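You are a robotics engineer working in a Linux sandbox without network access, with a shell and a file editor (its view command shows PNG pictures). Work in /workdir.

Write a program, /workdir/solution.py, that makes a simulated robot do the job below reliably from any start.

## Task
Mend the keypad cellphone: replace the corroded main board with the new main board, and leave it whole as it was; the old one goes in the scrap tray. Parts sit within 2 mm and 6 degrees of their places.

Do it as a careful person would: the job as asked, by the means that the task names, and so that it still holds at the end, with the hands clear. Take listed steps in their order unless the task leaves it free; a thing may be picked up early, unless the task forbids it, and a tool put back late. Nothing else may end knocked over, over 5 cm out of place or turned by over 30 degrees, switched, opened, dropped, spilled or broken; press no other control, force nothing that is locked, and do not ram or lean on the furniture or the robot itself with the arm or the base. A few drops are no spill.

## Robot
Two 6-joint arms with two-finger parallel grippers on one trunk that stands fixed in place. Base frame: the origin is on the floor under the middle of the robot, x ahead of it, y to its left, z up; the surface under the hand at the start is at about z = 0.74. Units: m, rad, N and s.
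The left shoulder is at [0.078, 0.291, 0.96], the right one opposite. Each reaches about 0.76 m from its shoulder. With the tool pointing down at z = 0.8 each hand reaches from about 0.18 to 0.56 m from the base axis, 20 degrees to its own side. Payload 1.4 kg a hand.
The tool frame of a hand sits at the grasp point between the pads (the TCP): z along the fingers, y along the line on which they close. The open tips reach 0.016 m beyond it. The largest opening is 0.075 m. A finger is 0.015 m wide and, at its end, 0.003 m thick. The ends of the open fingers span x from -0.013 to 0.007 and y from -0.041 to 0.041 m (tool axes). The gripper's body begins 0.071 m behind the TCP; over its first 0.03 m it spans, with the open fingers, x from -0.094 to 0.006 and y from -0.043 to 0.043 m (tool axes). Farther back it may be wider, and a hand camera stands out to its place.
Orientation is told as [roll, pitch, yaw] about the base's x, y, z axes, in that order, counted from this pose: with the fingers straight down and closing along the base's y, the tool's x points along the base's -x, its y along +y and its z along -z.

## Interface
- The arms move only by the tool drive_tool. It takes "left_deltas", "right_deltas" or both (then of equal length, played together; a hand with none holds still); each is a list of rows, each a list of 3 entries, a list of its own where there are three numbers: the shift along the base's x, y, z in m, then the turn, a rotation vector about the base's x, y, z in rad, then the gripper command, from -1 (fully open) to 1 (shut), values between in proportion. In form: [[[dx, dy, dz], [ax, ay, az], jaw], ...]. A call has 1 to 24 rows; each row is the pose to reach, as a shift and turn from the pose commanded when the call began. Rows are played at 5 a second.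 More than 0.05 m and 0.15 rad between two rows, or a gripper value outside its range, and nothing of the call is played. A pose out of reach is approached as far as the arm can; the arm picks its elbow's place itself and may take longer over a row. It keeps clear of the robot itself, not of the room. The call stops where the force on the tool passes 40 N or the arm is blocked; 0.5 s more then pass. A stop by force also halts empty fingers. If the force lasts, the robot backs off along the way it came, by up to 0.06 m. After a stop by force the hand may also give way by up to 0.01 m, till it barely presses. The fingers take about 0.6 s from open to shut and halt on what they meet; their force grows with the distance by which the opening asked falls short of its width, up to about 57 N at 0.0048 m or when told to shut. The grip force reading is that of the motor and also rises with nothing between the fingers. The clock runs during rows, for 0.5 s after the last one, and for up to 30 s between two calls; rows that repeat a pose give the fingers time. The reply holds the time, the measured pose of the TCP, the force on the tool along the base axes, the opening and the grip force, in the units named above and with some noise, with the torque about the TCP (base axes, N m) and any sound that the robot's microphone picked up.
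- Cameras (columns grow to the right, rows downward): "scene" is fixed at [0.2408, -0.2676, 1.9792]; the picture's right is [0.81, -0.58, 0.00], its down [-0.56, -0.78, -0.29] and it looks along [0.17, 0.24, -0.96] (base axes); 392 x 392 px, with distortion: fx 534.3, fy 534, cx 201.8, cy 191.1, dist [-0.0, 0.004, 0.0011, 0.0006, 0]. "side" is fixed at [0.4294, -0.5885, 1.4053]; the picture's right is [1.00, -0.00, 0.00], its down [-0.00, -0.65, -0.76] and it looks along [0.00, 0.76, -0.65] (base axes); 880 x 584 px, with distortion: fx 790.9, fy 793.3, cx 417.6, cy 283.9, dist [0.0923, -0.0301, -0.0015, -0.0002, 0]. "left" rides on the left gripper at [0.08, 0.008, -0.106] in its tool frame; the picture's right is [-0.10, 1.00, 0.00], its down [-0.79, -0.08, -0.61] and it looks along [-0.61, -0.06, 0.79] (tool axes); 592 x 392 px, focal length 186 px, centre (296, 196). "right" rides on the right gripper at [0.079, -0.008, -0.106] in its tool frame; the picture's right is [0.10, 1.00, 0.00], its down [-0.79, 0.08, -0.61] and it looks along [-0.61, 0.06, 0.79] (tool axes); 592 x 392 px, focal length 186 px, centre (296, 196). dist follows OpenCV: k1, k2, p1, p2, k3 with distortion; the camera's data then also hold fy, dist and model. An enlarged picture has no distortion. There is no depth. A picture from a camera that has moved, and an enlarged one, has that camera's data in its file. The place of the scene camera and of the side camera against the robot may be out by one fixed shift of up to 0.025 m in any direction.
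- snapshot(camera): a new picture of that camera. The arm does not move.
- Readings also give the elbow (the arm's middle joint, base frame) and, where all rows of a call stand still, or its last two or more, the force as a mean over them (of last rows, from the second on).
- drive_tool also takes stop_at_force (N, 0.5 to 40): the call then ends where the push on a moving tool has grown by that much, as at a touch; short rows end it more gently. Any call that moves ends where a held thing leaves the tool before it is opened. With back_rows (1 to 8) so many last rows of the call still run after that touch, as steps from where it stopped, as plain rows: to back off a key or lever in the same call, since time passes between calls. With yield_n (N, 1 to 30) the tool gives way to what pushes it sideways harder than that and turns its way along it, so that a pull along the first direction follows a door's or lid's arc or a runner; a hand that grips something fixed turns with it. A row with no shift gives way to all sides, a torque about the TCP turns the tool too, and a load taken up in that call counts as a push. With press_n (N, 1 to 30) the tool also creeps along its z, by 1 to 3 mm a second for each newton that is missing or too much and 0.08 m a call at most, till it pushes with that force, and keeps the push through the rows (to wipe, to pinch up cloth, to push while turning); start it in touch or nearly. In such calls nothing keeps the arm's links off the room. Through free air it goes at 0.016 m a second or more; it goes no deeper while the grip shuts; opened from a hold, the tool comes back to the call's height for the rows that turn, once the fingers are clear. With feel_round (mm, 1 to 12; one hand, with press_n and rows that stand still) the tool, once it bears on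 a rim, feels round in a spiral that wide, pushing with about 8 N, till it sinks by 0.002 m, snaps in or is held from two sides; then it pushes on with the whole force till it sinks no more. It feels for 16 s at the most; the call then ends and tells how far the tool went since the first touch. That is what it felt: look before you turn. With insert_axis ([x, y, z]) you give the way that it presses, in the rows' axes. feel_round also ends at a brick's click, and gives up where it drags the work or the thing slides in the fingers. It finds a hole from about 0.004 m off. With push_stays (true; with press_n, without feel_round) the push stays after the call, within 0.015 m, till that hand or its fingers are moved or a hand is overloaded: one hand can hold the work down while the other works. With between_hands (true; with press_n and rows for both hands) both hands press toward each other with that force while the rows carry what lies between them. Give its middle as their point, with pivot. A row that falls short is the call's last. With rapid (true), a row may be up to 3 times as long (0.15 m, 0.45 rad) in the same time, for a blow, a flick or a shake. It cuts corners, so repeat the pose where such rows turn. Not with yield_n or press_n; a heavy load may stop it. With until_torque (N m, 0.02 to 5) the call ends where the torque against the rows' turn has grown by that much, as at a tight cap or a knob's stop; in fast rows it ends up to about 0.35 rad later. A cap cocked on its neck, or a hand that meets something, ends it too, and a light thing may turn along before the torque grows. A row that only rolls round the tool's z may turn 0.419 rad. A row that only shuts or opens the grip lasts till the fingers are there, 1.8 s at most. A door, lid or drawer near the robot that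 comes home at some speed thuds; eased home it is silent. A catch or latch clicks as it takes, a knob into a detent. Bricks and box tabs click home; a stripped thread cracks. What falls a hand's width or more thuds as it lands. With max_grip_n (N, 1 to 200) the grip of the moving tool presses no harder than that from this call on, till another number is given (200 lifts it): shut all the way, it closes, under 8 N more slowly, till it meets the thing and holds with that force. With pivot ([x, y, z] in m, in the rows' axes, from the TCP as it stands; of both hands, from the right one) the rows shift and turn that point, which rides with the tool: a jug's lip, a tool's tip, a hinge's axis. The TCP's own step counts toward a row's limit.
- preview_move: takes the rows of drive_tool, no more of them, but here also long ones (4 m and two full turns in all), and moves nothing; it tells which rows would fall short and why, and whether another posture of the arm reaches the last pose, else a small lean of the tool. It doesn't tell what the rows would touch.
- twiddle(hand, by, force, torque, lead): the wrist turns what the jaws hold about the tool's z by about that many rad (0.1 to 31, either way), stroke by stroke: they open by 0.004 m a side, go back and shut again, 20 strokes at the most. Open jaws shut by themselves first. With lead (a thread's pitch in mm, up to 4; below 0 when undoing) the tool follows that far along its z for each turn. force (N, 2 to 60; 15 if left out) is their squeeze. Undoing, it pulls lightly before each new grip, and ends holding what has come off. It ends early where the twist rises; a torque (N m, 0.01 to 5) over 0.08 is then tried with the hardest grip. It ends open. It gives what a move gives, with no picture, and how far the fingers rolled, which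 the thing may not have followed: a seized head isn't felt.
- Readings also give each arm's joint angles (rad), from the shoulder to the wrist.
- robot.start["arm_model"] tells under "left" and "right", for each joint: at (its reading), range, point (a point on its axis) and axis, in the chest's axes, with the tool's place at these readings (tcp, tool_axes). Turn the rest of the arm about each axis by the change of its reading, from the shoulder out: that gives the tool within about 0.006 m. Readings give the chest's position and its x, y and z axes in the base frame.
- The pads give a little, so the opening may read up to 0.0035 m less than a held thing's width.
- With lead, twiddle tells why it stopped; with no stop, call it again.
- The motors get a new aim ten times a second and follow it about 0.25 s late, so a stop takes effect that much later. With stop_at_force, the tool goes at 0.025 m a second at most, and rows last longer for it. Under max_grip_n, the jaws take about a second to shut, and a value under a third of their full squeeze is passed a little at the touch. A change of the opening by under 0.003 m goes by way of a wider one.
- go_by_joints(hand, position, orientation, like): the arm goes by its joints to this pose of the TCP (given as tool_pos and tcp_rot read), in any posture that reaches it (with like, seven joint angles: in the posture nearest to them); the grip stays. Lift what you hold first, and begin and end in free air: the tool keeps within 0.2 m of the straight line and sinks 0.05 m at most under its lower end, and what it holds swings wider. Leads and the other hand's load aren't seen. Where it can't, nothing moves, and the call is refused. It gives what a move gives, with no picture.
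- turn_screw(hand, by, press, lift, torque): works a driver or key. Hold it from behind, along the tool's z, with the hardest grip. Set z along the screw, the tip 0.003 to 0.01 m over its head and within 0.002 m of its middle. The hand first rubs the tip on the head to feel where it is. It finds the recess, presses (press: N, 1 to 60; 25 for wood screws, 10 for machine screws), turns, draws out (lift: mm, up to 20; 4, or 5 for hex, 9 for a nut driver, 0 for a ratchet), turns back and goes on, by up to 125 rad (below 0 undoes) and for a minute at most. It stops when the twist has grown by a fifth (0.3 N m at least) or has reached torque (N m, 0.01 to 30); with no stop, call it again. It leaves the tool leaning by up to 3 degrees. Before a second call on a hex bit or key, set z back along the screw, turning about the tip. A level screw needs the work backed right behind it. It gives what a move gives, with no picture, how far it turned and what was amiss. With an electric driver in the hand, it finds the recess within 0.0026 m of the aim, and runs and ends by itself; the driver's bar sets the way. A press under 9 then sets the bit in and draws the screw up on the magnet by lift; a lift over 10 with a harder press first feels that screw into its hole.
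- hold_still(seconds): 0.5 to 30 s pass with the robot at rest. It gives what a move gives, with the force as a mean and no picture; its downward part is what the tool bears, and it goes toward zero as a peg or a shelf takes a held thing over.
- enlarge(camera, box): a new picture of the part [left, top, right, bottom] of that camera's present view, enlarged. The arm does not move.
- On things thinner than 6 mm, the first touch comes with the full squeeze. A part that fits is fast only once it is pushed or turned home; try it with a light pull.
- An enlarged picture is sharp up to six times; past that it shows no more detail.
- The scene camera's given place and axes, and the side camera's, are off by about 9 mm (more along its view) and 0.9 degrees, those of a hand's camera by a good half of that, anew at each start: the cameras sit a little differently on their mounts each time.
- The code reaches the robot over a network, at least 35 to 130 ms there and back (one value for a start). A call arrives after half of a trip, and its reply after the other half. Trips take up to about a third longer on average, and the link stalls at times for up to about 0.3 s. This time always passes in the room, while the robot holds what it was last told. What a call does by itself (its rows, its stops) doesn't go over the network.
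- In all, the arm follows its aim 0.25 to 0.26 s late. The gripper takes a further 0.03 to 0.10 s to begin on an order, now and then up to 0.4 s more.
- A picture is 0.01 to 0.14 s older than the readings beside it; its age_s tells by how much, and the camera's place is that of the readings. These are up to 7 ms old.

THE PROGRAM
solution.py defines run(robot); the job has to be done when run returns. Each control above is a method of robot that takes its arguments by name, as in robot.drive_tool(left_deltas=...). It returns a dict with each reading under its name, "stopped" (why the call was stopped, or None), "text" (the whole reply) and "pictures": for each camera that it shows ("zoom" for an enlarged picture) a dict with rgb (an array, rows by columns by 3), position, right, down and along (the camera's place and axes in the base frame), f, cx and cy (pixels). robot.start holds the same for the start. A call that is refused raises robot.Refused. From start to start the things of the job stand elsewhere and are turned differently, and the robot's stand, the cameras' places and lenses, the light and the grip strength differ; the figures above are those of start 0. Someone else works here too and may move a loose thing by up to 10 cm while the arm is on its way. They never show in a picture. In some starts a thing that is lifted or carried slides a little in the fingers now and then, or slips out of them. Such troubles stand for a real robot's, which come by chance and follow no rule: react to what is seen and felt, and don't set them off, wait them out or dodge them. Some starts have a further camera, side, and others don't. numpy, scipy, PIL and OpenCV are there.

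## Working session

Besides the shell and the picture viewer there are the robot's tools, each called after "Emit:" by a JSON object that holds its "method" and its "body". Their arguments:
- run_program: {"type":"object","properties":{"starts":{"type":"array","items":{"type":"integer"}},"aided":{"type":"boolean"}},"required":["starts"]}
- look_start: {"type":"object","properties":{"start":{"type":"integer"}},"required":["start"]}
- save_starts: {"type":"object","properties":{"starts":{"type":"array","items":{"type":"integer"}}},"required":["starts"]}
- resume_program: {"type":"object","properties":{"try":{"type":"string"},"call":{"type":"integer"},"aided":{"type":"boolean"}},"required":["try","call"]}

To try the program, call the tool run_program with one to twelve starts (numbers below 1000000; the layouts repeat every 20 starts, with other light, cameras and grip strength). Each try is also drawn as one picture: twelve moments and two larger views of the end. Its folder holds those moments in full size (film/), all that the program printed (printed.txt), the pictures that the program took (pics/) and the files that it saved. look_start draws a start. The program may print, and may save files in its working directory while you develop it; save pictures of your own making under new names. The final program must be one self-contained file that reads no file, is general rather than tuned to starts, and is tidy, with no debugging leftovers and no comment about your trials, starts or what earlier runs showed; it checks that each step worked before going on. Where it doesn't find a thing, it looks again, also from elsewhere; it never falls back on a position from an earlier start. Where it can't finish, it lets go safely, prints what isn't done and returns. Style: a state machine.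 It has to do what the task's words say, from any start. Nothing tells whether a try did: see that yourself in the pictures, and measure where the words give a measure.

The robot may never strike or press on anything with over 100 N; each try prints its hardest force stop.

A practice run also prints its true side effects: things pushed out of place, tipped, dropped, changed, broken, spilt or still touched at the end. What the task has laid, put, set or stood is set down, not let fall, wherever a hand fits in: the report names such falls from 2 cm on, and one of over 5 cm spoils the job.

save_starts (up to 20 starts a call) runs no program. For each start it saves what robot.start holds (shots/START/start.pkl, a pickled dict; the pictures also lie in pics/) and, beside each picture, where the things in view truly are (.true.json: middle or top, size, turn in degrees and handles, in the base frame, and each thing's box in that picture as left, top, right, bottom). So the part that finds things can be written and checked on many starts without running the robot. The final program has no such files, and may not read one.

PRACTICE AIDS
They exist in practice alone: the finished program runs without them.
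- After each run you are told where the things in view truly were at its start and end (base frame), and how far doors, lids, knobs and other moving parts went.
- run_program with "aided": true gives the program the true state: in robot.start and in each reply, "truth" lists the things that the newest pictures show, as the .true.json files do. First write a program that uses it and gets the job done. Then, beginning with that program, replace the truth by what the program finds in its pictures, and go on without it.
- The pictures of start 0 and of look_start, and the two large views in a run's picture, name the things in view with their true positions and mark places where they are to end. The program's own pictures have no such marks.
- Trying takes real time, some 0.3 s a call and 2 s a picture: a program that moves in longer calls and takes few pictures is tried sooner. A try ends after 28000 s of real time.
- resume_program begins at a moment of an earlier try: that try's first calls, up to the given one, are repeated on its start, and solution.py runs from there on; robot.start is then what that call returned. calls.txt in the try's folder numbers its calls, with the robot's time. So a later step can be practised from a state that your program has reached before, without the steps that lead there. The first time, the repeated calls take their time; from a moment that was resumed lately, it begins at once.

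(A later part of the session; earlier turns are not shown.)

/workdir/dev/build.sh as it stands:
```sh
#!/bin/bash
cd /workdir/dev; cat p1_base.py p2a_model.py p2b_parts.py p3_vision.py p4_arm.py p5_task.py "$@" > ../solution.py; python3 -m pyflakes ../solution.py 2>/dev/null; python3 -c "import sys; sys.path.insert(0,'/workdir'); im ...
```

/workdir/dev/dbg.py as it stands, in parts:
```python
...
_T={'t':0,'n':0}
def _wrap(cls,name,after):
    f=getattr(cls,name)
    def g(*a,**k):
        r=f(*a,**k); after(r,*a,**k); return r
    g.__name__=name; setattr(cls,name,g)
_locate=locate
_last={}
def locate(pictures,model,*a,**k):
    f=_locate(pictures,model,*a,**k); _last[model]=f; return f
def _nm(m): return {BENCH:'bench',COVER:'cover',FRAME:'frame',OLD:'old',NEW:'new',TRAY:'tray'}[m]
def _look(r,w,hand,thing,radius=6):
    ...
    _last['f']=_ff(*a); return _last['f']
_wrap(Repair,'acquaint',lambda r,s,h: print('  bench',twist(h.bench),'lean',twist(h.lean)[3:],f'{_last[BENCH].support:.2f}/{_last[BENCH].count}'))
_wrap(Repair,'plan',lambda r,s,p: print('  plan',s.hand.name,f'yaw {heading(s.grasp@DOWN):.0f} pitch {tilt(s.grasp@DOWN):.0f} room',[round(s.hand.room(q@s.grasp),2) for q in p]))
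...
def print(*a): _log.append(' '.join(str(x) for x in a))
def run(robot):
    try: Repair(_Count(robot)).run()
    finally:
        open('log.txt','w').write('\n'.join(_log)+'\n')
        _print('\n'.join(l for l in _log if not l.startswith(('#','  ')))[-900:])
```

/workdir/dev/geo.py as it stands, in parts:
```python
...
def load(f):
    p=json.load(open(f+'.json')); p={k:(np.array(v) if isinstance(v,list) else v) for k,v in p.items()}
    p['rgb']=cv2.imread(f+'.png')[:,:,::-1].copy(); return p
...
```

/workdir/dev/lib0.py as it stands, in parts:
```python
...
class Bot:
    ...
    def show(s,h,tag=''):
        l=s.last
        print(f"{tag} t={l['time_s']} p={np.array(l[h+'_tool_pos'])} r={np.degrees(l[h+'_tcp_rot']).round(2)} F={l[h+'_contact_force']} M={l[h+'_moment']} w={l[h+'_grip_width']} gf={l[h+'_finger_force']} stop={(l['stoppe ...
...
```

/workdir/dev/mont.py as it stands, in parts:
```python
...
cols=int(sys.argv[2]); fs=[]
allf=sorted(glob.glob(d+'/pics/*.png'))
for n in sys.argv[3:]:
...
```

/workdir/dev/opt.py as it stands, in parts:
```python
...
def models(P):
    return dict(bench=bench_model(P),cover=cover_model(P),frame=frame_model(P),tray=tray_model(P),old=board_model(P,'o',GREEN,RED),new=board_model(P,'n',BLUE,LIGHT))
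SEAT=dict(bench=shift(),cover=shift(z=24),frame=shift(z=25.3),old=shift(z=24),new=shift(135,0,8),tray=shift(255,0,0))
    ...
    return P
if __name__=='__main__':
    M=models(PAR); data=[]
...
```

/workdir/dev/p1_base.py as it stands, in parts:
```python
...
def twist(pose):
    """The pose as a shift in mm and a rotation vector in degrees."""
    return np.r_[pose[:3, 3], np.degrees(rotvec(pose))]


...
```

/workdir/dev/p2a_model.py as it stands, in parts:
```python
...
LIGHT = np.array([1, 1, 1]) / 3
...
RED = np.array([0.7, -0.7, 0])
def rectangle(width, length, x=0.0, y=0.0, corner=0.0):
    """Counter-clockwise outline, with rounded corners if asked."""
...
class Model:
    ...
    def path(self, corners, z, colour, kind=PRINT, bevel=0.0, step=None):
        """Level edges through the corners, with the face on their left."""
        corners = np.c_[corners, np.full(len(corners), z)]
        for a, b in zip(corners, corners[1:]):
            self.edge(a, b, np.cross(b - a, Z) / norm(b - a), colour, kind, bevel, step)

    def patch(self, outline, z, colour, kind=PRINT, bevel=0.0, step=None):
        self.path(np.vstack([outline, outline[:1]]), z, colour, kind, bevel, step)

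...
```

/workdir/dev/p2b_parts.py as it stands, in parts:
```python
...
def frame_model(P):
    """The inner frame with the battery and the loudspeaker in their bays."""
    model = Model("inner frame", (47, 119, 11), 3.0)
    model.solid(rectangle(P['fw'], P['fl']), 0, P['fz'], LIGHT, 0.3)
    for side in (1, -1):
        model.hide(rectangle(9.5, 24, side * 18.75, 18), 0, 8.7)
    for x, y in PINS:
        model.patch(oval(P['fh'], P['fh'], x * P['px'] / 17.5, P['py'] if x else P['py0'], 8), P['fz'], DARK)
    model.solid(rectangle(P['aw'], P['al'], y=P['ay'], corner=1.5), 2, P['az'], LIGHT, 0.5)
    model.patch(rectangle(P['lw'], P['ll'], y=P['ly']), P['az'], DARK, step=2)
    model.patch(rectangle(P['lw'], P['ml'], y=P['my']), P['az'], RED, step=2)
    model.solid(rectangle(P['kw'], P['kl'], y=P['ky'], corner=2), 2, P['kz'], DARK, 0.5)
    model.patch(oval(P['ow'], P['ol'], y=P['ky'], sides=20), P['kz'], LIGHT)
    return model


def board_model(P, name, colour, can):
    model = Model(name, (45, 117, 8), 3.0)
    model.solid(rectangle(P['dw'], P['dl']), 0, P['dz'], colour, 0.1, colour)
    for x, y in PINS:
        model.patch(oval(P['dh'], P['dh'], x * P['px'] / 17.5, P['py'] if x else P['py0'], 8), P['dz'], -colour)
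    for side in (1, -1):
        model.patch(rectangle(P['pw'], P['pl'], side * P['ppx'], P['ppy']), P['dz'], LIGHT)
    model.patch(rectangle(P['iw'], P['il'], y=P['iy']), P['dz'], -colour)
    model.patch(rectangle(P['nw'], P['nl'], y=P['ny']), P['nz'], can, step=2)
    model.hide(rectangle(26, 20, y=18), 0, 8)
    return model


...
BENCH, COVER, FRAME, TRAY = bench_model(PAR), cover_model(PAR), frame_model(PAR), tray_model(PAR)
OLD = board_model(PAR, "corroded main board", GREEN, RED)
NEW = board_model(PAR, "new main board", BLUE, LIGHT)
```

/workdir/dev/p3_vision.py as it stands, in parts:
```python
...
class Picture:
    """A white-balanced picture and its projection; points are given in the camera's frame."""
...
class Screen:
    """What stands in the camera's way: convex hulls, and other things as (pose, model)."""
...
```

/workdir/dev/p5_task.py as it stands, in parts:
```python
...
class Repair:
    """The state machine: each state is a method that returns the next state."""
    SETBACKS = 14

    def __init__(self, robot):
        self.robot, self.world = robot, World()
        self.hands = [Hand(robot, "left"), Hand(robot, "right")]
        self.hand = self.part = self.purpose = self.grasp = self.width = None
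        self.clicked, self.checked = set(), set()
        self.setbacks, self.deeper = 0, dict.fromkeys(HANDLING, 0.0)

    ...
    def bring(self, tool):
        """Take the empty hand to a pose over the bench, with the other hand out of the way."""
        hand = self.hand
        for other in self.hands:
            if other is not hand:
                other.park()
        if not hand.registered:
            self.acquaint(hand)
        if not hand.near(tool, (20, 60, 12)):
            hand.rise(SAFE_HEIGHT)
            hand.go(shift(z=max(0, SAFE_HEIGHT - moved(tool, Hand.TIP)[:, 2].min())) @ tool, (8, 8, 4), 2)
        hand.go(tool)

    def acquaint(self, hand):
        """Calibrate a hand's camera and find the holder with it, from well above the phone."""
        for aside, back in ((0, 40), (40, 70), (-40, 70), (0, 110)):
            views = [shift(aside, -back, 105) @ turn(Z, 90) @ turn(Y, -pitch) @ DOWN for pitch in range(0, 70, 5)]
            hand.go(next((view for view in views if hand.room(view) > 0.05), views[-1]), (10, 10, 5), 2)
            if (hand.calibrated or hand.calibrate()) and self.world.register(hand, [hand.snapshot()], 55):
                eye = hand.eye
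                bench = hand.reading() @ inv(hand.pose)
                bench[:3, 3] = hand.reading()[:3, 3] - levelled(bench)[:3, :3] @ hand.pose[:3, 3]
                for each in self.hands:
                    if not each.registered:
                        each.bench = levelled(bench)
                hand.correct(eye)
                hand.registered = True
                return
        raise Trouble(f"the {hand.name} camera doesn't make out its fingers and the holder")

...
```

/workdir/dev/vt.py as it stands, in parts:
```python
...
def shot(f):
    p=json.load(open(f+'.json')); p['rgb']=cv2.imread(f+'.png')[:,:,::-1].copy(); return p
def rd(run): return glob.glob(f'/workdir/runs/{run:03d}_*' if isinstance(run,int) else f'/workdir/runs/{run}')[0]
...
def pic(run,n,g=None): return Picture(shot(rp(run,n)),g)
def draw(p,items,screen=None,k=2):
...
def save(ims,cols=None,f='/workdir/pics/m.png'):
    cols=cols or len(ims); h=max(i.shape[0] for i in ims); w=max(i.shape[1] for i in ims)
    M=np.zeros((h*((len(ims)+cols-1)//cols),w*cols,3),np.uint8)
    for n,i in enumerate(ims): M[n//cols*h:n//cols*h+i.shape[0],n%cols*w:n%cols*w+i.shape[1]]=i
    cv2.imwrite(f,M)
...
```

```bash
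cd /workdir/runs/015_start0; head -75 log.txt | cut -c1-200; cd ../../dev; ls ../runs/015_start0/pics | grep png | head -60 | tr '\n' ' '
```

```text
#0 t=0 BEGIN  
  #8 scan scene tray True 0.97/109 [227.3 -32.3   8.3  -3.3  -2.5  -2.3]
  #10 scan scene new True 0.88/249 [135.8  -0.1   8.5  -0.3  -0.    0. ]
#10 t=4 APPROACH cover clear
  plan left yaw 90 pitch 0 room [0.38, 0.63]
  calibrate left True [  81.7   10.3 -113.1] 0.87/99
  bench [432.5  80.1 748.1   0.    0.  -45. ] lean [ 0.6 -1.1 -0. ] 0.81/175
  #16 look cover b0.88/152 p1.00/220 [-0.1  0.2 -0.1 -0.  -0.4 -0.1] tool [ 3.4 -2.  36.5] lag -1 Fz 0.5 
#16 t=18 GRIP cover clear
  #19 look cover b0.89/141 p0.99/219 [-0.2  0.2  0.  -0.1 -0.5 -0.1] tool [-0.3 -0.9 23.6] lag -3 Fz 0.1 
  #22 look cover b0.89/116 p0.99/218 [-0.   0.2 -0.2 -0.2 -0.3 -0.1] tool [-0.3  1.2  3.3] lag -3 Fz -0.1 
  #24 look cover b0.93/107 p0.95/180 [-0.1  0.2 -0.1 -0.1 -0.3 -0. ] tool [0.  1.1 1.4] lag -0 Fz 0.4 
#24 t=27 LIFT cover clear
  #25 > left ['heard: pop'] F [-0.8, -0.1, -1.3]
  #26 look cover b0.92/112 p0.96/181 [-1.3 -0.2 16.1 -0.4  0.3 -0. ] tool [0.  1.2 1.3] lag 3 Fz -1.3 
#26 t=29 CARRY cover clear
  #29 look cover b0.78/148 p0.97/185 [-187.8    3.4   42.5    0.3    0.2    0.2] tool [0.  1.1 4.7] lag 2 Fz -0.7 
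#29 t=32 SET_DOWN cover clear
#38 t=42 RELEASE cover clear
#41 t=45 APPROACH cover clear
  plan left yaw 90 pitch 0 room [0.63]
  #44 look cover b0.76/130 p0.99/218 [-191.6    6.1    0.1    0.     0.2   -0.1] tool [ 1.7  2.2 36.5] lag 3 Fz -0.6 
#44 t=46 APPROACH frame clear
  plan left yaw 90 pitch 0 room [0.31, 0.51]
  #48 look frame b0.83/183 p0.87/245 [-0.   0.4 -0.3  0.1 -0.1  0. ] tool [ 0.2 17.2 33.4] lag -0 Fz -0.4 
#48 t=51 GRIP frame clear
  #51 look frame b0.81/170 p0.90/245 [-0.1  0.4 -0.2 -0.   0.   0.1] tool [ 0.7 15.4 17.2] lag -1 Fz 1.3 
  #55 look frame b0.81/161 p0.92/243 [-0.1  0.2 -0.1 -0.   0.1  0. ] tool [ 1.7 15.6  2. ] lag 0 Fz -0.1 
  #57 look frame b0.82/151 p0.93/237 [-0.1  0.3 -0.1  0.  -0.1 -0. ] tool [-0.1 14.9  0.8] lag 1 Fz 0.2 
#57 t=60 LIFT frame clear
  #58 > left ['heard: pop'] F [-0.5, -0.2, -1.9]
  #60 look frame b0.91/152 p0.87/222 [-0.5  0.2 14.1 -0.   0.1  0.1] tool [-0.  14.9  0.9] lag 6 Fz -2.0 
#60 t=64 CARRY frame clear
  #63 look frame b0.93/194 p0.76/193 [-110.7    1.    42.6   -0.1   -0.5   -0.2] tool [-0.1 14.8  1. ] lag 4 Fz 1.5 
#63 t=66 SET_DOWN frame clear
#72 t=75 RELEASE frame clear
#75 t=78 APPROACH frame clear
  plan left yaw 90 pitch 0 room [0.51]
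  #78 look frame b0.93/185 p0.84/235 [-109.     1.9    6.9    0.1    0.1   -0.1] tool [ 2.7 16.1 35.7] lag 2 Fz -1.0 
#78 t=79 APPROACH old scrap
  plan right yaw 90 pitch 24 room [0.23, 0.13]
  calibrate right True [  82.7   -9.4 -106.4] 0.94/107
  bench [429.3  92.4 752.9   0.    0.  -38.6] lean [-2.1  2.  -0. ] 0.75/175
  #86 look old b0.69/104 p0.67/163 [ 0.1 -2.2  1.1 -0.2  0.5  0. ] tool [-5.9 17.7 34. ] lag -2 Fz 0.4 
#86 t=98 GRIP old scrap
  #92 look old b0.83/106 p0.61/142 [ 0.  -4.5  1.   0.7  0.3  0.1] tool [-1.9 18.9 14.5] lag 2 Fz -0.2 
  #95 look old b0.88/95 p0.58/129 [ 0.  -4.5  1.   0.7  0.3  0.1] tool [-0.2 19.6  5.5] lag -1 Fz -0.2 NOT SEEN
grip: the corroded main board is lost from sight
#95 t=106 RECOVER old scrap
#98 t=110 APPROACH old scrap
  plan right yaw 90 pitch 27 room [0.28, 0.09]
  #100 look old b0.69/107 p0.64/156 [ 0.1 -2.6  1.2 -0.   0.5  0. ] tool [ 0.2 16.2 37.5] lag 2 Fz -1.1 
#100 t=117 GRIP old scrap
  #104 look old b0.90/122 p0.55/129 [ 0.1 -2.6  1.2 -0.   0.5  0. ] tool [ 0.5 20.  16.6] lag -2 Fz 0.2 NOT SEEN
grip: the corroded main board is lost from sight
#104 t=121 RECOVER old scrap
#107 t=124 APPROACH old scrap
  plan right yaw 90 pitch 27 room [0.27, 0.11]
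  #108 look old b0.72/118 p0.65/158 [ 0.1 -2.4  1.2  0.2  0.3 -0. ] tool [ 0.2 19.8 35.9] lag 5 Fz -1.6 
#108 t=124 GRIP old scrap
  #112 look old b0.91/128 p0.56/132 [ 0.1 -2.4  1.2  0.2  0.3 -0. ] tool [ 0.8 19.2 16.5] lag -3 Fz -1.1 NOT SEEN
grip: the corroded main board is lost from sight
#112 t=134 RECOVER old scrap
#115 t=138 APPROACH old scrap
  plan right yaw 90 pitch 27 room [0.28, 0.11]
  #116 look old b0.72/119 p0.62/151 [ 0.1 -2.5  1.2  0.1  0.3  0. ] tool [ 0.9 19.7 36.1] lag 4 Fz 0.5 
#116 t=138 GRIP old scrap
  #120 look old b0.86/121 p0.55/131 [ 0.1 -2.5  1.2  0.1  0.3  0. ] tool [ 1.  18.8 16.2] lag -3 Fz 1.4 NOT SEEN
grip: the corroded main board is lost from sight
#120 t=147 RECOVER old scrap
#123 t=151 APPROACH old scrap
  plan right yaw 90 pitch 27 room [0.28, 0.11]
  #124 look old b0.70/109 p0.64/157 [ 0.1 -2.5  1.2  0.2  0.4 -0. ] tool [ 0.9 17.9 35.7] lag 5 Fz -0.5 
#124 t=151 GRIP old scrap
  #128 look old b0.86/122 p0.55/129 [ 0.1 -2.5  1.2  0.2  0.4 -0. ] tool [-0.4 19.3 16. ] lag -3 Fz 0.6 NOT SEEN
000_left.png 000_right.png 000_scene.png 000_side.png 003_scene.png 004_zoom.png 005_side.png 006_zoom.png 007_zoom.png 008_zoom.png 009_zoom.png 010_zoom.png 014_zoom.png 015_left.png 018_zoom.png 022_zoom.png 025_zoom.png 028_zoom.png 030_zoom.png 033_zoom.png 034_left.png 050_zoom.png 051_left.png 056_zoom.png 059_zoom.png 064_zoom.png 066_zoom.png 070_zoom.png 072_zoom.png 073_left.png 089_zoom.png 090_left.png 098_zoom.png 099_right.png 101_zoom.png 108_zoom.png 112_zoom.png 118_zoom.png 122_zoom.png 127_zoom.png 132_zoom.png 136_zoom.png 141_zoom.png 146_zoom.png 151_zoom.png 155_zoom.png 160_zoom.png 164_zoom.png 169_zoom.png 173_zoom.png 178_zoom.png 183_zoom.png 187_zoom.png 192_zoom.png 196_zoom.png 202_zoom.png 204_zoom.png 208_zoom.png 213_zoom.png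 217_zoom.png 
```

```bash
cd /workdir/dev; cat > a5.py <<'E'
from vt import *
ims=[]
for n in (98,101,108,112):
    p=pic(15,n); ims.append(np.clip(p.rgb,0,255).astype(np.uint8)[:,:,::-1])
save(ims,2)
E
python3 a5.py; sed -n 10,30p ../runs/015_start0/calls.txt
```

```text
10 10.8 s enlarge
11 14.4 s drive_tool
12 15.2 s drive_tool
13 15.3 s enlarge
14 16.4 s snapshot
15 18.5 s drive_tool
16 18.6 s enlarge
17 20.6 s drive_tool
18 21.8 s drive_tool
19 21.9 s enlarge
20 23.9 s drive_tool
21 24.8 s drive_tool
22 24.9 s enlarge
23 27.0 s drive_tool
24 27.1 s enlarge
25 29.1 s drive_tool
26 29.1 s enlarge
27 32.5 s drive_tool
28 32.6 s enlarge
29 32.7 s snapshot
30 34.9 s drive_tool
```

View /workdir/pics/m.png

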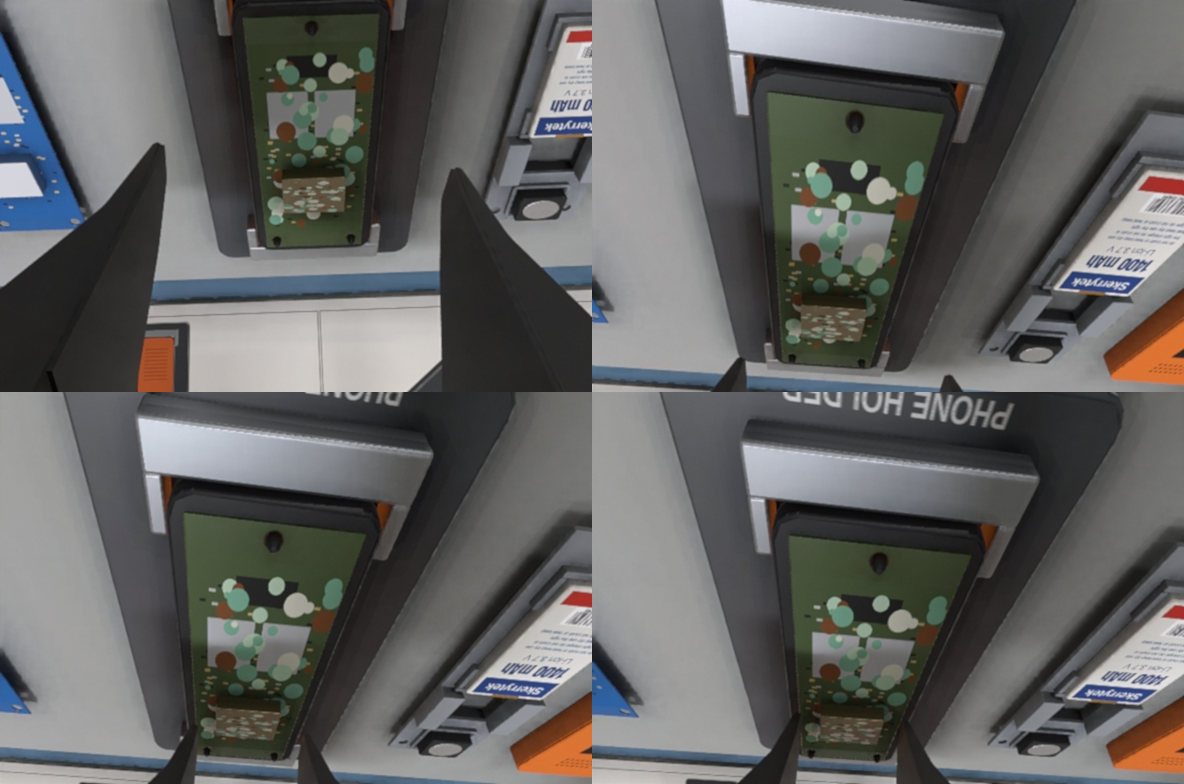

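```bash
cd /workdir/dev; python3 - <<'E'
s=open('p2b_parts.py').read()
s=s.replace('''def board_model(P, name, colour, can):''','''def board_model(P, name, colour, can, clean):''')
s=s.replace('''    for side in (1, -1):
        model.patch(rectangle(P['pw'], P['pl'], side * P['ppx'], P['ppy']), P['dz'], LIGHT)
    model.patch(rectangle(P['iw'], P['il'], y=P['iy']), P['dz'], -colour)
''','''    if clean:
        for side in (1, -1):
            model.patch(rectangle(P['pw'], P['pl'], side * P['ppx'], P['ppy']), P['dz'], LIGHT)
        model.patch(rectangle(P['iw'], P['il'], y=P['iy']), P['dz'], -colour)
''')
s=s.replace('GREEN, RED)','GREEN, RED, False)').replace('BLUE, LIGHT)','BLUE, LIGHT, True)')
open('p2b_parts.py','w').write(s)
s=open('opt.py').read()
s=s.replace("GREEN,RED)","GREEN,RED,False)").replace("BLUE,LIGHT)","BLUE,LIGHT,True)")
open('opt.py','w').write(s)
s=open('p5_task.py').read()
i=s.index("                eye = hand.eye\n"); j=s.index("                hand.registered = True")
s=s[:i]+'''                for other in self.hands:
                    if not other.registered:
                        other.offset = hand.offset
'''+s[j:]
open('p5_task.py','w').write(s)
s=open('dbg.py').read()
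s=s.replace('''def locate(pictures,model,*a,**k):
    f=_locate(pictures,model,*a,**k); _last[model]=f; return f
''','''_rec=[]
def locate(pictures,model,guesses,screen,*a):
    f=_locate(pictures,model,guesses,screen,*a); _last[model]=f
    _rec.append(dict(n=_T['n'],pics=[(p.seq,p.gains) for p in pictures],model=_nm(model),guesses=guesses,hulls=screen.hulls,things=[(p,_nm(m)) for p,m in screen.things],args=a,pose=f.pose,support=f.support,count=f.count))
    return f
_T['p']=0
def _seq(r,*a,**k): r.seq=_T['p']; _T['p']+=1
_wrap(Camera,'snapshot',_seq); _wrap(Camera,'enlarge',_seq)
''')
s=s.replace("        open('log.txt','w')","        import pickle; pickle.dump(_rec,open('rec.pkl','wb'))\n        open('log.txt','w')")
s=s.replace("print('  bench',twist(h.bench),'lean'","print('  bench',twist(h.bench),'offset',h.offset,'lean'")
open('dbg.py','w').write(s)
E
cat > rp.py <<'E'
# replay helpers: R=Run(n); R.show([(call,'old'),...])
from vt import *
import pickle
MOD=dict(bench=BENCH,cover=COVER,frame=FRAME,old=OLD,new=NEW,tray=TRAY)
class Run:
    def __init__(s,n):
        s.d=rd(n); s.rec=pickle.load(open(s.d+'/rec.pkl','rb'))
        s.files=[f[:-4] for f in sorted(glob.glob(s.d+'/pics/*.png'),key=lambda f:int(os.path.basename(f).split('_')[0])) if '/000_' not in f]
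    def get(s,n,m): return [r for r in s.rec if r['n']==n and r['model']==m][-1]
    def pics(s,r): return [Picture(shot(s.files[q]),g) for q,g in r['pics']]
    def screen(s,r,M=MOD): return Screen(r['hulls'],[(p,M[m]) for p,m in r['things']])
    def again(s,r,M=MOD): return locate(s.pics(r),M[r['model']],r['guesses'],s.screen(r,M),*r['args'])
    def im(s,n,ms,k=1.35,wide=False,redo=False):
        im=None
        for m in ms.split():
            r=s.get(n,m); p=sorted(s.pics(r),key=lambda p:p.f*(1 if wide else -1))[0]
            pose=r['pose']
            if redo: f=s.again(r); pose=f.pose; print(n,m,round(f.support,2),f.count)
            a=draw(p,[(MOD[m],pose)],s.screen(r),k)
            if im is None: im=a; base=draw(p,[],None,k)
            else: d=(a!=base).any(2); im[d]=a[d]
        cv2.putText(im,f'#{n}',(4,16),0,.5,(0,255,255),1); return im
if __name__=='__main__':
    R=Run(int(sys.argv[1]) if sys.argv[1].isdigit() else sys.argv[1])
    save([R.im(int(a.split(':')[0]),a.split(':')[1].replace(',',' '),float(os.environ.get('K',1.35)),'w' in a.split(':')[2:],'r' in a.split(':')[2:]) for a in sys.argv[2:]],int(os.environ.get('C',2)))
E
sed -i 's/SETBACKS = 14/SETBACKS = 5/' p5_task.py; ./build.sh dbg.py
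```

```text
(no output)
```

Emit:
{"method": "run_program", "body": {"starts": [0], "aided": true}}

```text
start 0: the program ran to its end; ended at 663 s after 706 calls; force stops 0; side effects: none; picture: runs/016_start0/film.png
truly, at the start (base frame, m): new main board middle [0.528, -0.015, 0.76], turned -45.0 degrees; front shell middle [0.432, 0.08, 0.771], turned -45.0 degrees; orange back cover middle [0.432, 0.08, 0.78], turned -45.0 degrees; scrap top [0.571, -0.101, 0.752], turned 133.0 degrees; phone holder middle [0.432, 0.08, 0.758], turned -45.0 degrees; repair board middle [0.418, 0.066, 0.748], turned -45.0 degrees; scrap tray middle [0.571, -0.101, 0.76], turned 133.0 degrees; repair leaflet middle [0.599, 0.252, 0.873], turned -45.0 degrees
truly, at the end (base frame, m): new main board middle [0.432, 0.08, 0.776], turned -45.0 degrees; keypad phone battery middle [0.416, 0.064, 0.779], turned -45.0 degrees; loudspeaker middle [0.464, 0.112, 0.78], turned -45.0 degrees; front shell middle [0.432, 0.08, 0.771], turned -45.0 degrees; inner frame middle [0.432, 0.08, 0.778], turned -45.0 degrees; orange back cover middle [0.234, 0.27, 0.756], turned -47.0 degrees; corroded main board middle [0.573, -0.102, 0.756], turned -47.0 degrees; scrap top [0.571, -0.101, 0.752], turned 133.0 degrees; phone holder middle [0.432, 0.08, 0.758], turned -45.0 degrees; repair leaflet middle [0.599, 0.252, 0.873], turned -45.0 degrees; repair board middle [0.418, 0.066, 0.748], turned -45.0 degrees; scrap tray middle [0.571, -0.101, 0.76], turned 133.0 degrees
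lift: the new main board doesn't come up
fit: the inner frame doesn't go into its seat
fit: the inner frame doesn't go into its seat
fit: the inner frame doesn't go into its seat
fit: the inner frame doesn't go into its seat
approach: the back cover lies elsewhere
Not done: back cover not in place
```

```bash
cd /workdir/runs/016_start0; awk '/APPROACH old/{f=1} f' log.txt | head -150 | cut -c1-150 | sed 's/  */ /g'
```

```text
#86 t=86 APPROACH old scrap
 plan right yaw 90 pitch 24 room [0.23, 0.12]
 calibrate right True [ 82.7 -9.4 -106.4] 0.93/106
 bench [411. 86.7 745. 0. 0. -44.6] offset [-13.8 -17.3 -7.9] lean [-2.3 1.9 -6. ] 0.74/174
 #96 look old b0.69/105 p0.66/118 [-0.1 -2.5 1.2 0.3 0.3 -0. ] tool [-0.5 16.7 31. ] lag 4 Fz -0.6 
#96 t=107 GRIP old scrap
 #100 look old b0.87/113 p0.65/109 [-0.2 -4. 1.1 0.6 -0.1 0. ] tool [-0.2 18.3 16.4] lag -3 Fz 0.8 
 #102 look old b0.90/106 p0.64/98 [-0.1 -1.7 1.7 1.6 -0.5 -0.3] tool [ 0.5 17.6 3.4] lag -3 Fz 0.0 
 #105 look old b0.91/113 p0.82/84 [ 0.1 0. 1.5 1.3 -0.6 -0.2] tool [-0.1 19. 3. ] lag -6 Fz 2.3 
#105 t=116 LIFT old scrap
 #109 look old b0.90/114 p0.82/85 [ 0.4 -1.8 13.2 -0.5 -0.6 -0. ] tool [-0. 19.8 4.2] lag 6 Fz -0.3 
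#109 t=120 CARRY old scrap
 #113 look old b0.43/53 p0.81/84 [226.2 -30.7 39. -2.3 -2.2 -2.4] tool [-0.1 19.6 3.9] lag -1 Fz -0.5 
 #115 look tray b0.58/70 p0.65/35 [227.3 -32.3 8.3 -3.3 -2.5 -2.3] tool [ 0.2 19.3 34.9] lag -1 Fz -0.5 NOT SEEN
 #117 scan right tray True 1.00/52 [231.2 -37.1 -2.7 -1.5 -0.8 -1.9]
#117 t=124 SET_DOWN old scrap
#125 t=135 RELEASE old scrap
#128 t=138 APPROACH old scrap
 plan right yaw 90 pitch 21 room [0.14]
 #132 look old b0.81/95 p0.76/135 [228.8 -27. 2.3 -0. -0. -2.2] tool [ 2.3 16.4 36.2] lag -5 Fz 0.2 
#132 t=144 APPROACH new fit
 plan right yaw 90 pitch 21 room [0.14, 0.19]
 #139 look new b0.82/146 p0.88/214 [136.7 0.9 7.3 -0.2 0.1 0.4] tool [ 3.2 15.5 40.9] lag -5 Fz 0.0 
#139 t=154 GRIP new fit
 #144 look new b0.96/113 p0.81/188 [136. 0.6 6.6 0.2 0. 0. ] tool [ 0.6 16.9 14.2] lag -1 Fz 0.1 
 #148 look new b0.75/83 p0.79/172 [135.6 0.3 6.4 0.5 -0.2 -0.3] tool [ 0.1 17.6 4.5] lag -7 Fz 2.5 
 #152 look new b0.79/86 p0.81/138 [136.1 1.3 6.9 0.5 -0.2 -0.3] tool [-0.2 19.8 4.5] lag -9 Fz 3.3 
#152 t=164 LIFT new fit
 #156 look new b0.76/107 p0.77/132 [130.8 -3.5 30.2 1.9 -0.8 -1.7] tool [-0.5 19.9 4.1] lag 4 Fz -1.2 
lift: the new main board doesn't come up
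#156 t=168 RECOVER new fit
#176 t=186 APPROACH new fit
 plan right yaw 90 pitch 24 room [0.13, 0.18]
 #180 look new b0.78/109 p0.85/199 [133.6 2.6 2.2 3.5 -1.7 -1. ] tool [-1.6 16.6 34.6] lag 5 Fz 0.1 
#180 t=192 GRIP new fit
 #184 look new b0.80/92 p0.79/190 [135.1 7.9 3.8 1.5 -0.8 0.4] tool [ 1.1 18.8 15.5] lag 6 Fz -0.1 
 #188 look new b0.70/73 p0.80/183 [135.7 9. 5. 1.2 -0.9 0.6] tool [ 3.3 17. 4.8] lag 4 Fz 0.7 
 #193 look new b0.65/72 p0.77/169 [135.9 12. 4.4 0.6 -0.3 1.3] tool [ 0. 19.7 5.7] lag -1 Fz 0.2 
 #197 look new b0.71/75 p0.77/133 [136.3 11.8 5.7 0.9 -1. 1.7] tool [-0.1 20.6 5.1] lag -4 Fz 1.5 
#197 t=204 LIFT new fit
 #202 look new b0.76/105 p0.75/129 [132.9 6.2 34.8 3.1 -1.9 -0.2] tool [-0.5 20.8 4.6] lag 6 Fz -1.1 
#202 t=209 CARRY new fit
 #205 look new b0.90/112 p0.81/138 [ 4.7 -1.6 19.5 -3.1 0.2 2.2] tool [-0.5 21. 4.3] lag 1 Fz -0.9 
#205 t=213 FIT new fit
 #207 look new b0.86/98 p0.78/134 [ 4.1 -2.3 7.7 -1.8 1.1 0.7] tool [-0.2 20.9 4.5] lag 7 Fz -0.8 
 #209 look new b0.90/114 p0.84/144 [ 0. -0.7 9.7 0.1 -0.3 -0.1] tool [-0.5 20.9 4.4] lag 5 Fz -0.3 
 #211 look new b0.91/116 p0.86/148 [-0.1 -0. 10. 0.1 -0.3 0.1] tool [-0.4 21. 4.6] lag 0 Fz -0.4 
 #213 look new b0.91/119 p0.85/146 [-1.3 4.1 10. 0.2 0.2 0.3] tool [-0.3 20.9 4.9] lag -4 Fz 0.7 
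 #215 look new b0.91/116 p0.78/134 [-1.2 0.7 5.7 0.4 0.1 0.1] tool [-0.4 21. 4.4] lag -1 Fz -0.2 
 #217 look new b0.91/116 p0.80/138 [-1.2 0.4 5.7 0.5 0.1 -0.1] tool [-0.4 21. 4.4] lag -1 Fz 0.3 
 #219 look new b0.90/112 p0.78/134 [-1. -0.2 6.9 -0.4 -0. -0.1] tool [-0.4 21. 4.4] lag -1 Fz -1.3 
 #221 look new b0.92/114 p0.80/138 [-0.4 0. 5.5 -0.4 0.3 0.1] tool [-0.2 21. 4.4] lag -0 Fz -0.6 
 #223 look new b0.92/122 p0.86/148 [ 0.3 -0.7 0.6 -0.5 0. -0. ] tool [-0.2 20.9 4.9] lag -0 Fz 0.8 
#223 t=226 PRESS new fit
#224 t=230 RELEASE new fit
#227 t=233 APPROACH new fit
 plan left yaw 90 pitch 0 room [0.3]
 #231 look new b0.93/175 p0.91/221 [-0.1 0.7 0.2 -0.6 0.3 -0.1] tool [ 0.3 17.2 34.2] lag 0 Fz 0.0 
#231 t=242 APPROACH frame fit
 plan left yaw 90 pitch 0 room [0.52, 0.32]
 #236 look frame b0.95/186 p0.86/238 [-107. 0. 6. 0.8 0.7 0.6] tool [-1.9 14.2 36.3] lag 0 Fz -0.1 
#236 t=246 GRIP frame fit
 #240 look frame b0.92/164 p0.88/247 [-107.1 0. 6.3 0.8 0.4 0.5] tool [-1. 17. 17.3] lag 0 Fz -0.3 
 #243 look frame b0.97/150 p0.90/238 [-109.4 0.9 6.8 0.2 0. 0.1] tool [-0.4 16.7 2.1] lag 0 Fz 1.2 
 #246 look frame b0.94/160 p0.88/224 [-109.1 1.2 7.1 0.2 -0.3 -0.2] tool [ 0.1 17.2 1.8] lag 0 Fz 0.9 
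#246 t=255 LIFT frame fit
 #250 look frame b0.94/196 p0.77/197 [-109.3 1.6 39.3 -0. -0.1 -0.3] tool [ 0.1 17.2 1.7] lag 5 Fz -2.3 
#250 t=259 CARRY frame fit
 #253 look frame b0.89/140 p0.88/223 [ 2.8 1.1 15.6 0.1 -0.2 0.5] tool [ 0. 17.4 1.5] lag 2 Fz 0.7 
#253 t=262 FIT frame fit
 #255 look frame b0.88/142 p0.87/222 [ 0.2 0. 12. -0. 0.2 0.4] tool [ 0.1 17.3 1.5] lag -0 Fz 1.2 
 #257 look frame b0.87/135 p0.86/219 [ 1.2 0.2 10.4 0.1 -0.2 0.3] tool [ 0. 17.4 1.5] lag -2 Fz 0.0 
 #259 look frame b0.92/142 p0.91/231 [-0.7 -0.6 8.2 -0.1 0. -0.5] tool [ 0. 17.4 1.5] lag -1 Fz 0.8 
 #261 look frame b0.89/136 p0.88/224 [-0.7 -0.4 8.1 -0.1 -0. -0.4] tool [ 0.1 17.4 1.4] lag -1 Fz -0.3 
 #263 look frame b0.91/138 p0.89/227 [-0.1 -0.3 7.9 0.1 0.2 -0.1] tool [ 0.1 17.3 1.5] lag -0 Fz -0.6 
 #265 look frame b0.88/137 p0.89/227 [-0.1 -0.3 6.9 0.1 0.2 -0. ] tool [ 0.1 17.3 1.5] lag -3 Fz 2.6 
 #267 look frame b0.89/136 p0.88/223 [ 0. -0.3 6.8 0.1 -0.1 -0.2] tool [ 0.1 17.3 1.5] lag -7 Fz 3.2 
 #269 look frame b0.91/140 p0.88/224 [ 0.3 -0.3 6.8 0.1 -0.2 -0.1] tool [ 0.1 17.3 1.5] lag -11 Fz 4.1 
 #271 look frame b0.88/135 p0.90/229 [ 0.6 -0.2 6.7 0.1 -0. -0. ] tool [ 0.1 17.3 1.5] lag -12 Fz 4.7 
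 #273 look frame b0.89/137 p0.87/221 [ 0.8 -0.3 6.8 0.1 -0.3 -0.1] tool [ 0.1 17.3 1.5] lag -12 Fz 4.1 
 #275 look frame b0.88/136 p0.87/221 [ 1.1 -0.3 6.9 -0.3 -0.4 0.1] tool [ 0.1 17.3 1.5] lag -12 Fz 4.2 
 #277 look frame b0.89/139 p0.90/229 [ 1.2 -0.3 7. -0.4 -0.3 0.1] tool [ 0.1 17.4 1.5] lag -12 Fz 4.7 
 #279 look frame b0.87/131 p0.87/221 [ 1.4 -0.1 6.9 -0.4 -0.4 0.1] tool [ 0.1 17.3 1.5] lag -12 Fz 4.4 
 #281 look frame b0.88/136 p0.89/225 [ 1.5 -0.1 6.9 -0.2 -0.1 0.1] tool [ 0.1 17.3 1.5] lag -12 Fz 3.5 
 #283 look frame b0.89/136 p0.89/226 [ 1.5 0.2 6.6 -0.2 -0.2 0.1] tool [ 0.1 17.3 1.5] lag -12 Fz 4.2 
 #285 look frame b0.87/133 p0.88/224 [ 1.5 0.1 6.6 -0.1 -0.2 0.1] tool [ 0.1 17.3 1.5] lag -12 Fz 4.2 
 #287 look frame b0.89/136 p0.89/227 [ 1.4 0. 6.6 0.1 -0.4 0.2] tool [ 0.1 17.3 1.5] lag -12 Fz 4.4 
 #289 look frame b0.87/130 p0.89/225 [ 1.4 0.1 6.6 0.1 -0.3 0.1] tool [ 0.1 17.3 1.5] lag -12 Fz 2.1 
 #291 look frame b0.88/135 p0.89/226 [ 1.3 0.1 6.6 0.1 -0.3 0.1] tool [ 0.1 17.3 1.5] lag -11 Fz 4.3 
 #293 look frame b0.88/134 p0.87/223 [ 1.2 -0.1 6.5 0.2 -0.3 0. ] tool [ 0.1 17.3 1.5] lag -11 Fz 4.0 
 #295 look frame b0.90/135 p0.89/226 [ 1.1 -0.1 6.6 0.3 -0.4 -0. ] tool [ 0.1 17.3 1.5] lag -12 Fz 4.1 
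 #297 look frame b0.89/138 p0.89/226 [ 1. 0.1 6.5 0.1 -0.1 0. ] tool [ 0.1 17.3 1.5] lag -11 Fz 3.3 
fit: the inner frame doesn't go into its seat
#297 t=302 RECOVER frame fit
#320 t=324 APPROACH frame fit
 plan left yaw 90 pitch 0 room [0.52, 0.31]
 #324 look frame b0.94/183 p0.82/230 [-108.9 -1.7 6. 0.8 -0. 0.1] tool [-0.8 16.7 35.4] lag -2 Fz 1.6 
#324 t=325 GRIP frame fit
 #328 look frame b0.92/162 p0.86/235 [-108.9 -1.7 6.2 0.8 -0.2 0. ] tool [-0.2 16.1 17.1] lag -3 Fz 0.9 
 #331 look frame b0.97/148 p0.90/239 [-111.4 -0.7 7. 0.2 -0.5 -0.5] tool [ 0.3 16. 1.7] lag -3 Fz 1.4 
 #334 look frame b0.92/144 p0.87/221 [-111.9 -0.8 7.3 0.1 0.2 -0.1] tool [ 0. 15.4 -0.1] lag -1 Fz -0.4 
#334 t=333 LIFT frame fit
 #338 look frame b0.91/189 p0.75/189 [-112.5 -0.4 39.8 0. -0.4 0.1] tool [ 0. 15.5 -0.1] lag 2 Fz -1.5 
#338 t=337 CARRY frame fit
 #340 look frame b0.89/140 p0.86/217 [ 2.4 3.1 18.1 0.2 -0. 0.4] tool [ 0.1 15.5 -0.3] lag -0 Fz 0.3 
#340 t=339 FIT frame fit
 #342 look frame b0.90/142 p0.87/220 [ 2.2 1.6 16.6 0.2 -0. 0.1] tool [ 0. 15.5 -0.3] lag -2 Fz 0.1 
 #344 look frame b0.91/147 p0.87/220 [-0.3 -0.8 11. -0. 0.2 0.1] tool [ 0.1 15.5 -0.3] lag -2 Fz -0.2 
 #346 look frame b0.88/141 p0.90/227 [-0.1 -0.6 8.2 -0.1 0. 0. ] tool [ 0. 15.6 -0.2] lag -2 Fz 1.3 
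 #348 look frame b0.90/141 p0.92/232 [-0. -0.7 6.7 0.2 -0. 0. ] tool [ 0. 15.5 -0.2] lag -4 Fz 2.1 
 #350 look frame b0.92/145 p0.89/224 [ 0. -0.7 6.6 0.2 -0. -0. ] tool [ 0.1 15.5 -0.2] lag -8 Fz 2.7 
 #352 look frame b0.90/141 p0.90/227 [ 0.1 -0.6 6.6 0.1 -0.1 -0.1] tool [ 0.1 15.5 -0.3] lag -12 Fz 2.9 
 #354 look frame b0.91/143 p0.91/229 [ 0.1 -0.6 6.6 0.1 -0.1 -0.1] tool [ 0.1 15.5 -0.2] lag -12 Fz 3.9 
 #356 look frame b0.91/143 p0.90/228 [ 0.2 -0.7 6.8 -0.2 -0.1 -0.2] tool [ 0.1 15.5 -0.3] lag -12 Fz 3.8 
 #358 look frame b0.91/143 p0.88/222 [ 0.3 -0.6 6.9 -0.2 -0.1 -0.2] tool [ 0.1 15.5 -0.3] lag -12 Fz 4.3 
 #360 look frame b0.91/143 p0.86/217 [ 0.4 -0.4 6.8 -0.3 0.1 -0.1] tool [ 0.1 15.5 -0.3] lag -12 Fz 4.4 
 #362 look frame b0.89/141 p0.88/223 [ 0.4 -0.4 6.9 -0.3 -0.1 -0.1] tool [ 0.1 15.5 -0.3] lag -12 Fz 4.5 
 #364 look frame b0.92/144 p0.86/218 [ 0.4 -0.4 6.9 -0.3 -0.1 0. ] tool [ 0.1 15.5 -0.3] lag -12 Fz 4.4 
 #366 look frame b0.91/143 p0.87/221 [ 0.5 -0.4 6.8 -0.2 0. 0. ] tool [ 0.1 15.5 -0.3] lag -12 Fz 4.6 
 #368 look frame b0.91/145 p0.89/224 [ 0.4 -0.4 6.9 -0.2 -0. 0. ] tool [ 0.1 15.5 -0.3] lag -12 Fz 4.5 
 #370 look frame b0.93/145 p0.89/225 [ 0.5 -0.3 6.9 -0.2 -0. 0. ] tool [ 0.1 15.5 -0.3] lag -12 Fz 4.2 
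 #372 look frame b0.92/145 p0.89/224 [ 0.5 -0.3 6.8 -0.2 -0.1 0. ] tool [ 0.1 15.5 -0.3] lag -12 Fz 4.4 
 #374 look frame b0.92/146 p0.90/227 [ 0.5 -0.3 6.7 -0. -0.2 0. ] tool [ 0.1 15.5 -0.3] lag -12 Fz 4.3 
 #376 look frame b0.90/140 p0.91/230 [ 0.5 -0.2 6.7 0.1 -0.3 0. ] tool [ 0. 15.5 -0.2] lag -12 Fz 4.0 
 #378 look frame b0.88/143 p0.92/233 [-0.3 0.8 2.5 0.4 -0.2 0. ] tool [ 0.1 15.5 -0.3] lag -8 Fz 1.3 
#378 t=370 PRESS frame fit
#381 t=382 RELEASE frame fit
#384 t=386 APPROACH frame fit
 plan left yaw 90 pitch 0 room [0.31]
 #386 look frame b0.88/189 p0.87/244 [-0.5 0.6 -0.5 -0.1 -0.8 0. ] tool [-1.3 18.7 33.8] lag 3 Fz -1.5 
#386 t=387 GRIP frame fit
 #391 look frame b0.81/171 p0.86/243 [-0.5 0.5 -0.5 0. -0.8 0. ] tool [-1.4 16.1 16.1] lag -1 Fz -0.1 
 #396 look frame b0.86/161 p0.93/246 [-0.5 0.5 -0.4 -0. -0.7 0. ] tool [-1.3 13.9 -0.5] lag 1 Fz 0.5 
 #398 look frame b0.76/150 p0.91/241 [-0.5 0.6 -0.4 -0.1 -0.8 0. ] tool [-0.8 14.8 0.9] lag 2 Fz -1.6 
 #400 look frame b0.85/156 p0.92/235 [-0.3 0.4 -0.4 0.1 -0.8 -0.1] tool [ 0.1 14.9 1.3] lag 2 Fz -0.6 
#400 t=401 LIFT frame fit
 #403 look frame b0.90/145 p0.85/218 [ 0.3 1.6 15.8 0.2 -0.5 0. ] tool [ 0.2 15. 1.2] lag 3 Fz -1.2 
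#403 t=404 CARRY frame fit
 #404 look frame b0.90/146 p0.85/218 [ 0.3 1.5 15.9 0.2 -0.5 0. ] tool [ 0.2 15. 1.2] lag 3 Fz -1.2 
#404 t=404 FIT frame fit
 #406 look frame b0.89/151 p0.87/221 [ 0. 1.3 15.9 0.1 -0.2 0. ] tool [ 0.2 15. 1.2] lag -3 Fz 0.4 
 #408 look frame b0.90/146 p0.86/220 [ 0.7 1.5 13.4 0.3 -0.7 0. ] tool [ 0.2 15. 1.2] lag -4 Fz 0.9 
 #410 look frame b0.90/143 p0.89/228 [-1.2 -0.2 9.3 -0.2 0.3 0.1] tool [ 0.2 15. 1.2] lag -2 Fz 0.1 
 #412 look frame b0.89/141 p0.87/223 [ 0.6 0.5 9. -0.1 -0.1 0. ] tool [ 0.2 15. 1.2] lag -3 Fz -0.5 
 #414 look frame b0.89/141 p0.89/228 [ 0.9 0.2 7.1 -0.1 -0.3 0. ] tool [ 0.2 15. 1.3] lag -4 Fz 0.3 
 #416 look frame b0.91/144 p0.89/228 [ 0.6 0. 6.6 -0. -0. -0. ] tool [ 0.1 15. 1.3] lag -4 Fz 0.2 
 #418 look frame b0.89/141 p0.89/226 [ 0.6 0.1 6.6 0. -0.1 -0. ] tool [ 0.1 15. 1.3] lag -8 Fz 1.3 
 #420 look frame b0.89/142 p0.88/224 [ 0.6 0.1 6.5 0. -0.1 0. ] tool [ 0.2 15. 1.2] lag -12 Fz 4.1 
 #422 look frame b0.87/139 p0.89/226 [ 0.7 -0. 6.5 0.1 -0.2 -0. ] tool [ 0.1 15. 1.2] lag -12 Fz 4.3 
 #424 look frame b0.87/139 p0.89/226 [ 0.7 -0.1 6.6 0.1 -0.2 -0. ] tool [ 0.1 15. 1.2] lag -12 Fz 3.6 
```

```bash
cd /workdir/runs/016_start0; awk '/^#404 .*FIT/{f=1} f' log.txt | cut -c1-150 | sed 's/  */ /g; s/look //; s/ b0.[0-9]*\/[0-9]* p0.[0-9]*\/[0-9]*//' | awk '/FIT frame/{k=0;g=1} /^#/&&!/FIT/{g=0} /GRIP|LIFT|CARRY/{h=1} /FIT|PRESS|APPROACH|RELEASE/{h=0} {if(g){k++; if(k%3==1||/>/)print} else if(!h||/>/) print}' | head -120; awk '/APPROACH frame clear/{f=1} /APPROACH old/{f=0} f' log.txt | grep look | head -4
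```

```text
#404 t=404 FIT frame fit
 #410 frame [-1.2 -0.2 9.3 -0.2 0.3 0.1] tool [ 0.2 15. 1.2] lag -2 Fz 0.1 
 #416 frame [ 0.6 0. 6.6 -0. -0. -0. ] tool [ 0.1 15. 1.3] lag -4 Fz 0.2 
 #422 frame [ 0.7 -0. 6.5 0.1 -0.2 -0. ] tool [ 0.1 15. 1.2] lag -12 Fz 4.3 
 #428 frame [ 0.7 -0.2 6.6 0.1 -0.3 -0. ] tool [ 0.1 15. 1.2] lag -12 Fz 2.2 
 #434 frame [ 0.7 -0.2 6.6 -0. -0. -0. ] tool [ 0.1 15. 1.2] lag -12 Fz 3.6 
 #440 frame [ 0.5 -0.3 6.6 0.2 -0.5 0. ] tool [ 0.2 15. 1.2] lag -13 Fz 2.8 
 #446 frame [ 0.4 -0.3 6.6 0.1 -0.3 -0.2] tool [ 0.2 15. 1.3] lag -12 Fz 1.7 
#448 t=439 RECOVER frame fit
#471 t=461 APPROACH frame fit
 plan left yaw 90 pitch 0 room [0.52, 0.31]
 #475 frame [-107.9 1.5 6.1 0.8 0.4 0.6] tool [-0.2 15.3 35. ] lag -3 Fz 1.2 
#492 t=478 FIT frame fit
 #498 frame [ 1.1 -0.3 6.7 -0.2 -0.2 0.1] tool [ 0.1 16.8 1.1] lag -2 Fz 1.5 
 #504 frame [ 1. -0.4 6.7 -0.1 -0.3 -0. ] tool [ 0.1 16.8 1.1] lag -2 Fz 1.0 
 #510 frame [ 0.8 -0.5 6.7 0.1 0. 0. ] tool [ 0.1 16.8 1.1] lag -2 Fz 0.6 
 #516 frame [ 0.8 -0.7 6.7 0.1 -0.1 -0.1] tool [ 0.1 16.8 1.1] lag -9 Fz 2.7 
 #522 frame [ 0.8 -0.6 6.7 -0.1 -0.2 -0.2] tool [ 0.1 16.8 1.1] lag -12 Fz 3.4 
 #528 frame [ 0.8 -0.6 6.8 -0.4 -0.4 0. ] tool [ 0.1 16.8 1.1] lag -12 Fz 4.3 
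 #534 frame [ 0.7 -0.4 6.7 -0.1 -0.3 0.1] tool [ 0.1 16.8 1.1] lag -12 Fz 4.5 
#536 t=514 RECOVER frame fit
#560 t=537 APPROACH frame fit
 plan left yaw 90 pitch 0 room [0.52, 0.31]
 #564 frame [-109.6 0.4 6.1 0.6 0.2 0.2] tool [-0.8 15.6 34. ] lag 1 Fz -1.7 
#580 t=553 FIT frame fit
 #586 frame [-0.2 -0.6 6.6 0.1 -0. -0.1] tool [ 0. 16.2 0.5] lag 0 Fz 1.9 
 #592 frame [-0. -0.6 6.5 0.1 0. -0.2] tool [-0. 16.2 0.5] lag -11 Fz 5.0 
 #598 frame [ 0.5 -0.7 6.8 -0.4 -0.3 0. ] tool [ 0. 16.2 0.4] lag -12 Fz 4.6 
 #604 frame [ 0.5 -0.6 6.6 -0.1 0. -0.1] tool [ 0. 16.2 0.4] lag -12 Fz 4.0 
 #610 frame [ 0.6 -0.6 6.6 0. -0. -0. ] tool [ 0. 16.2 0.4] lag -12 Fz 5.1 
 #616 frame [ 0.6 -0.5 6.6 0.1 -0.2 -0. ] tool [ 0. 16.2 0.4] lag -12 Fz 4.8 
 #622 frame [ 0.6 -0.3 6.5 0.1 -0.1 -0. ] tool [ 0. 16.2 0.5] lag -12 Fz 5.8 
#624 t=586 RECOVER frame fit
#647 t=609 APPROACH frame fit
 plan left yaw 90 pitch 0 room [0.52, 0.31]
 #651 frame [-105.9 0.9 6.1 0.6 0.6 0.2] tool [-0.6 16.2 35.5] lag -2 Fz 0.9 
#673 t=629 FIT frame fit
 #679 frame [-0.3 -1.1 10.9 -0. 0.5 -0.2] tool [ 0.1 15.9 1.3] lag -2 Fz 0.2 
 #685 frame [ 0.1 -0.6 7.3 0.1 0.1 0. ] tool [ 0.1 15.8 1.4] lag 1 Fz -0.7 
 #691 frame [ 0.2 0.7 0.7 -0. -0.4 -0. ] tool [ 0. 15.8 1.4] lag -4 Fz 2.2 
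#691 t=643 PRESS frame fit
 #692 > left ['heard: snap'] F [1.0, -0.6, 2.0]
#692 t=647 RELEASE frame fit
#695 t=650 APPROACH frame fit
 plan left yaw 90 pitch 0 room [0.32]
 #697 frame [-0.1 0.7 -0.3 -0.2 -0.7 -0. ] tool [ 1.5 16.4 34.6] lag 2 Fz -1.9 
#697 t=651 APPROACH cover fit
 plan left yaw 90 pitch 0 room [0.63, 0.32]
 #701 cover [-188.9 5.5 0.1 0.1 0.1 -0.4] tool [-0.7 0.9 38.3] lag -2 Fz 0.5 NOT SEEN
 #703 scan left cover True 0.94/190 [-275.9 -4.6 -1.7 0.4 -0.6 -2.7]
approach: the back cover lies elsewhere
#703 t=655 RECOVER cover fit
#703 t=655 GIVE_UP cover fit
Not done: back cover not in place
  #54 look frame b0.87/195 p0.86/242 [-0.1  0.5 -0.3 -0.1 -0.3  0. ] tool [ 0.6 17.6 33.7] lag 1 Fz -0.4 
  #59 look frame b0.82/173 p0.90/246 [-0.1  0.3 -0.2  0.  -0.1  0. ] tool [-0.5 14.  15.3] lag 2 Fz -0.3 
  #62 look frame b0.80/165 p0.92/243 [-0.1  0.4 -0.1 -0.  -0.1  0.1] tool [ 0.6 14.4  2. ] lag -0 Fz 0.5 
  #64 look frame b0.91/155 p0.93/234 [-0.   0.3 -0.2  0.1 -0.1 -0. ] tool [-0.1 14.2  0.3] lag 1 Fz -0.2 
```

```bash
cd /workdir/dev; python3 rp.py 16 100:bench,old 105:bench,old 231:bench,new 386:bench,frame
```

```text
(no output)
```

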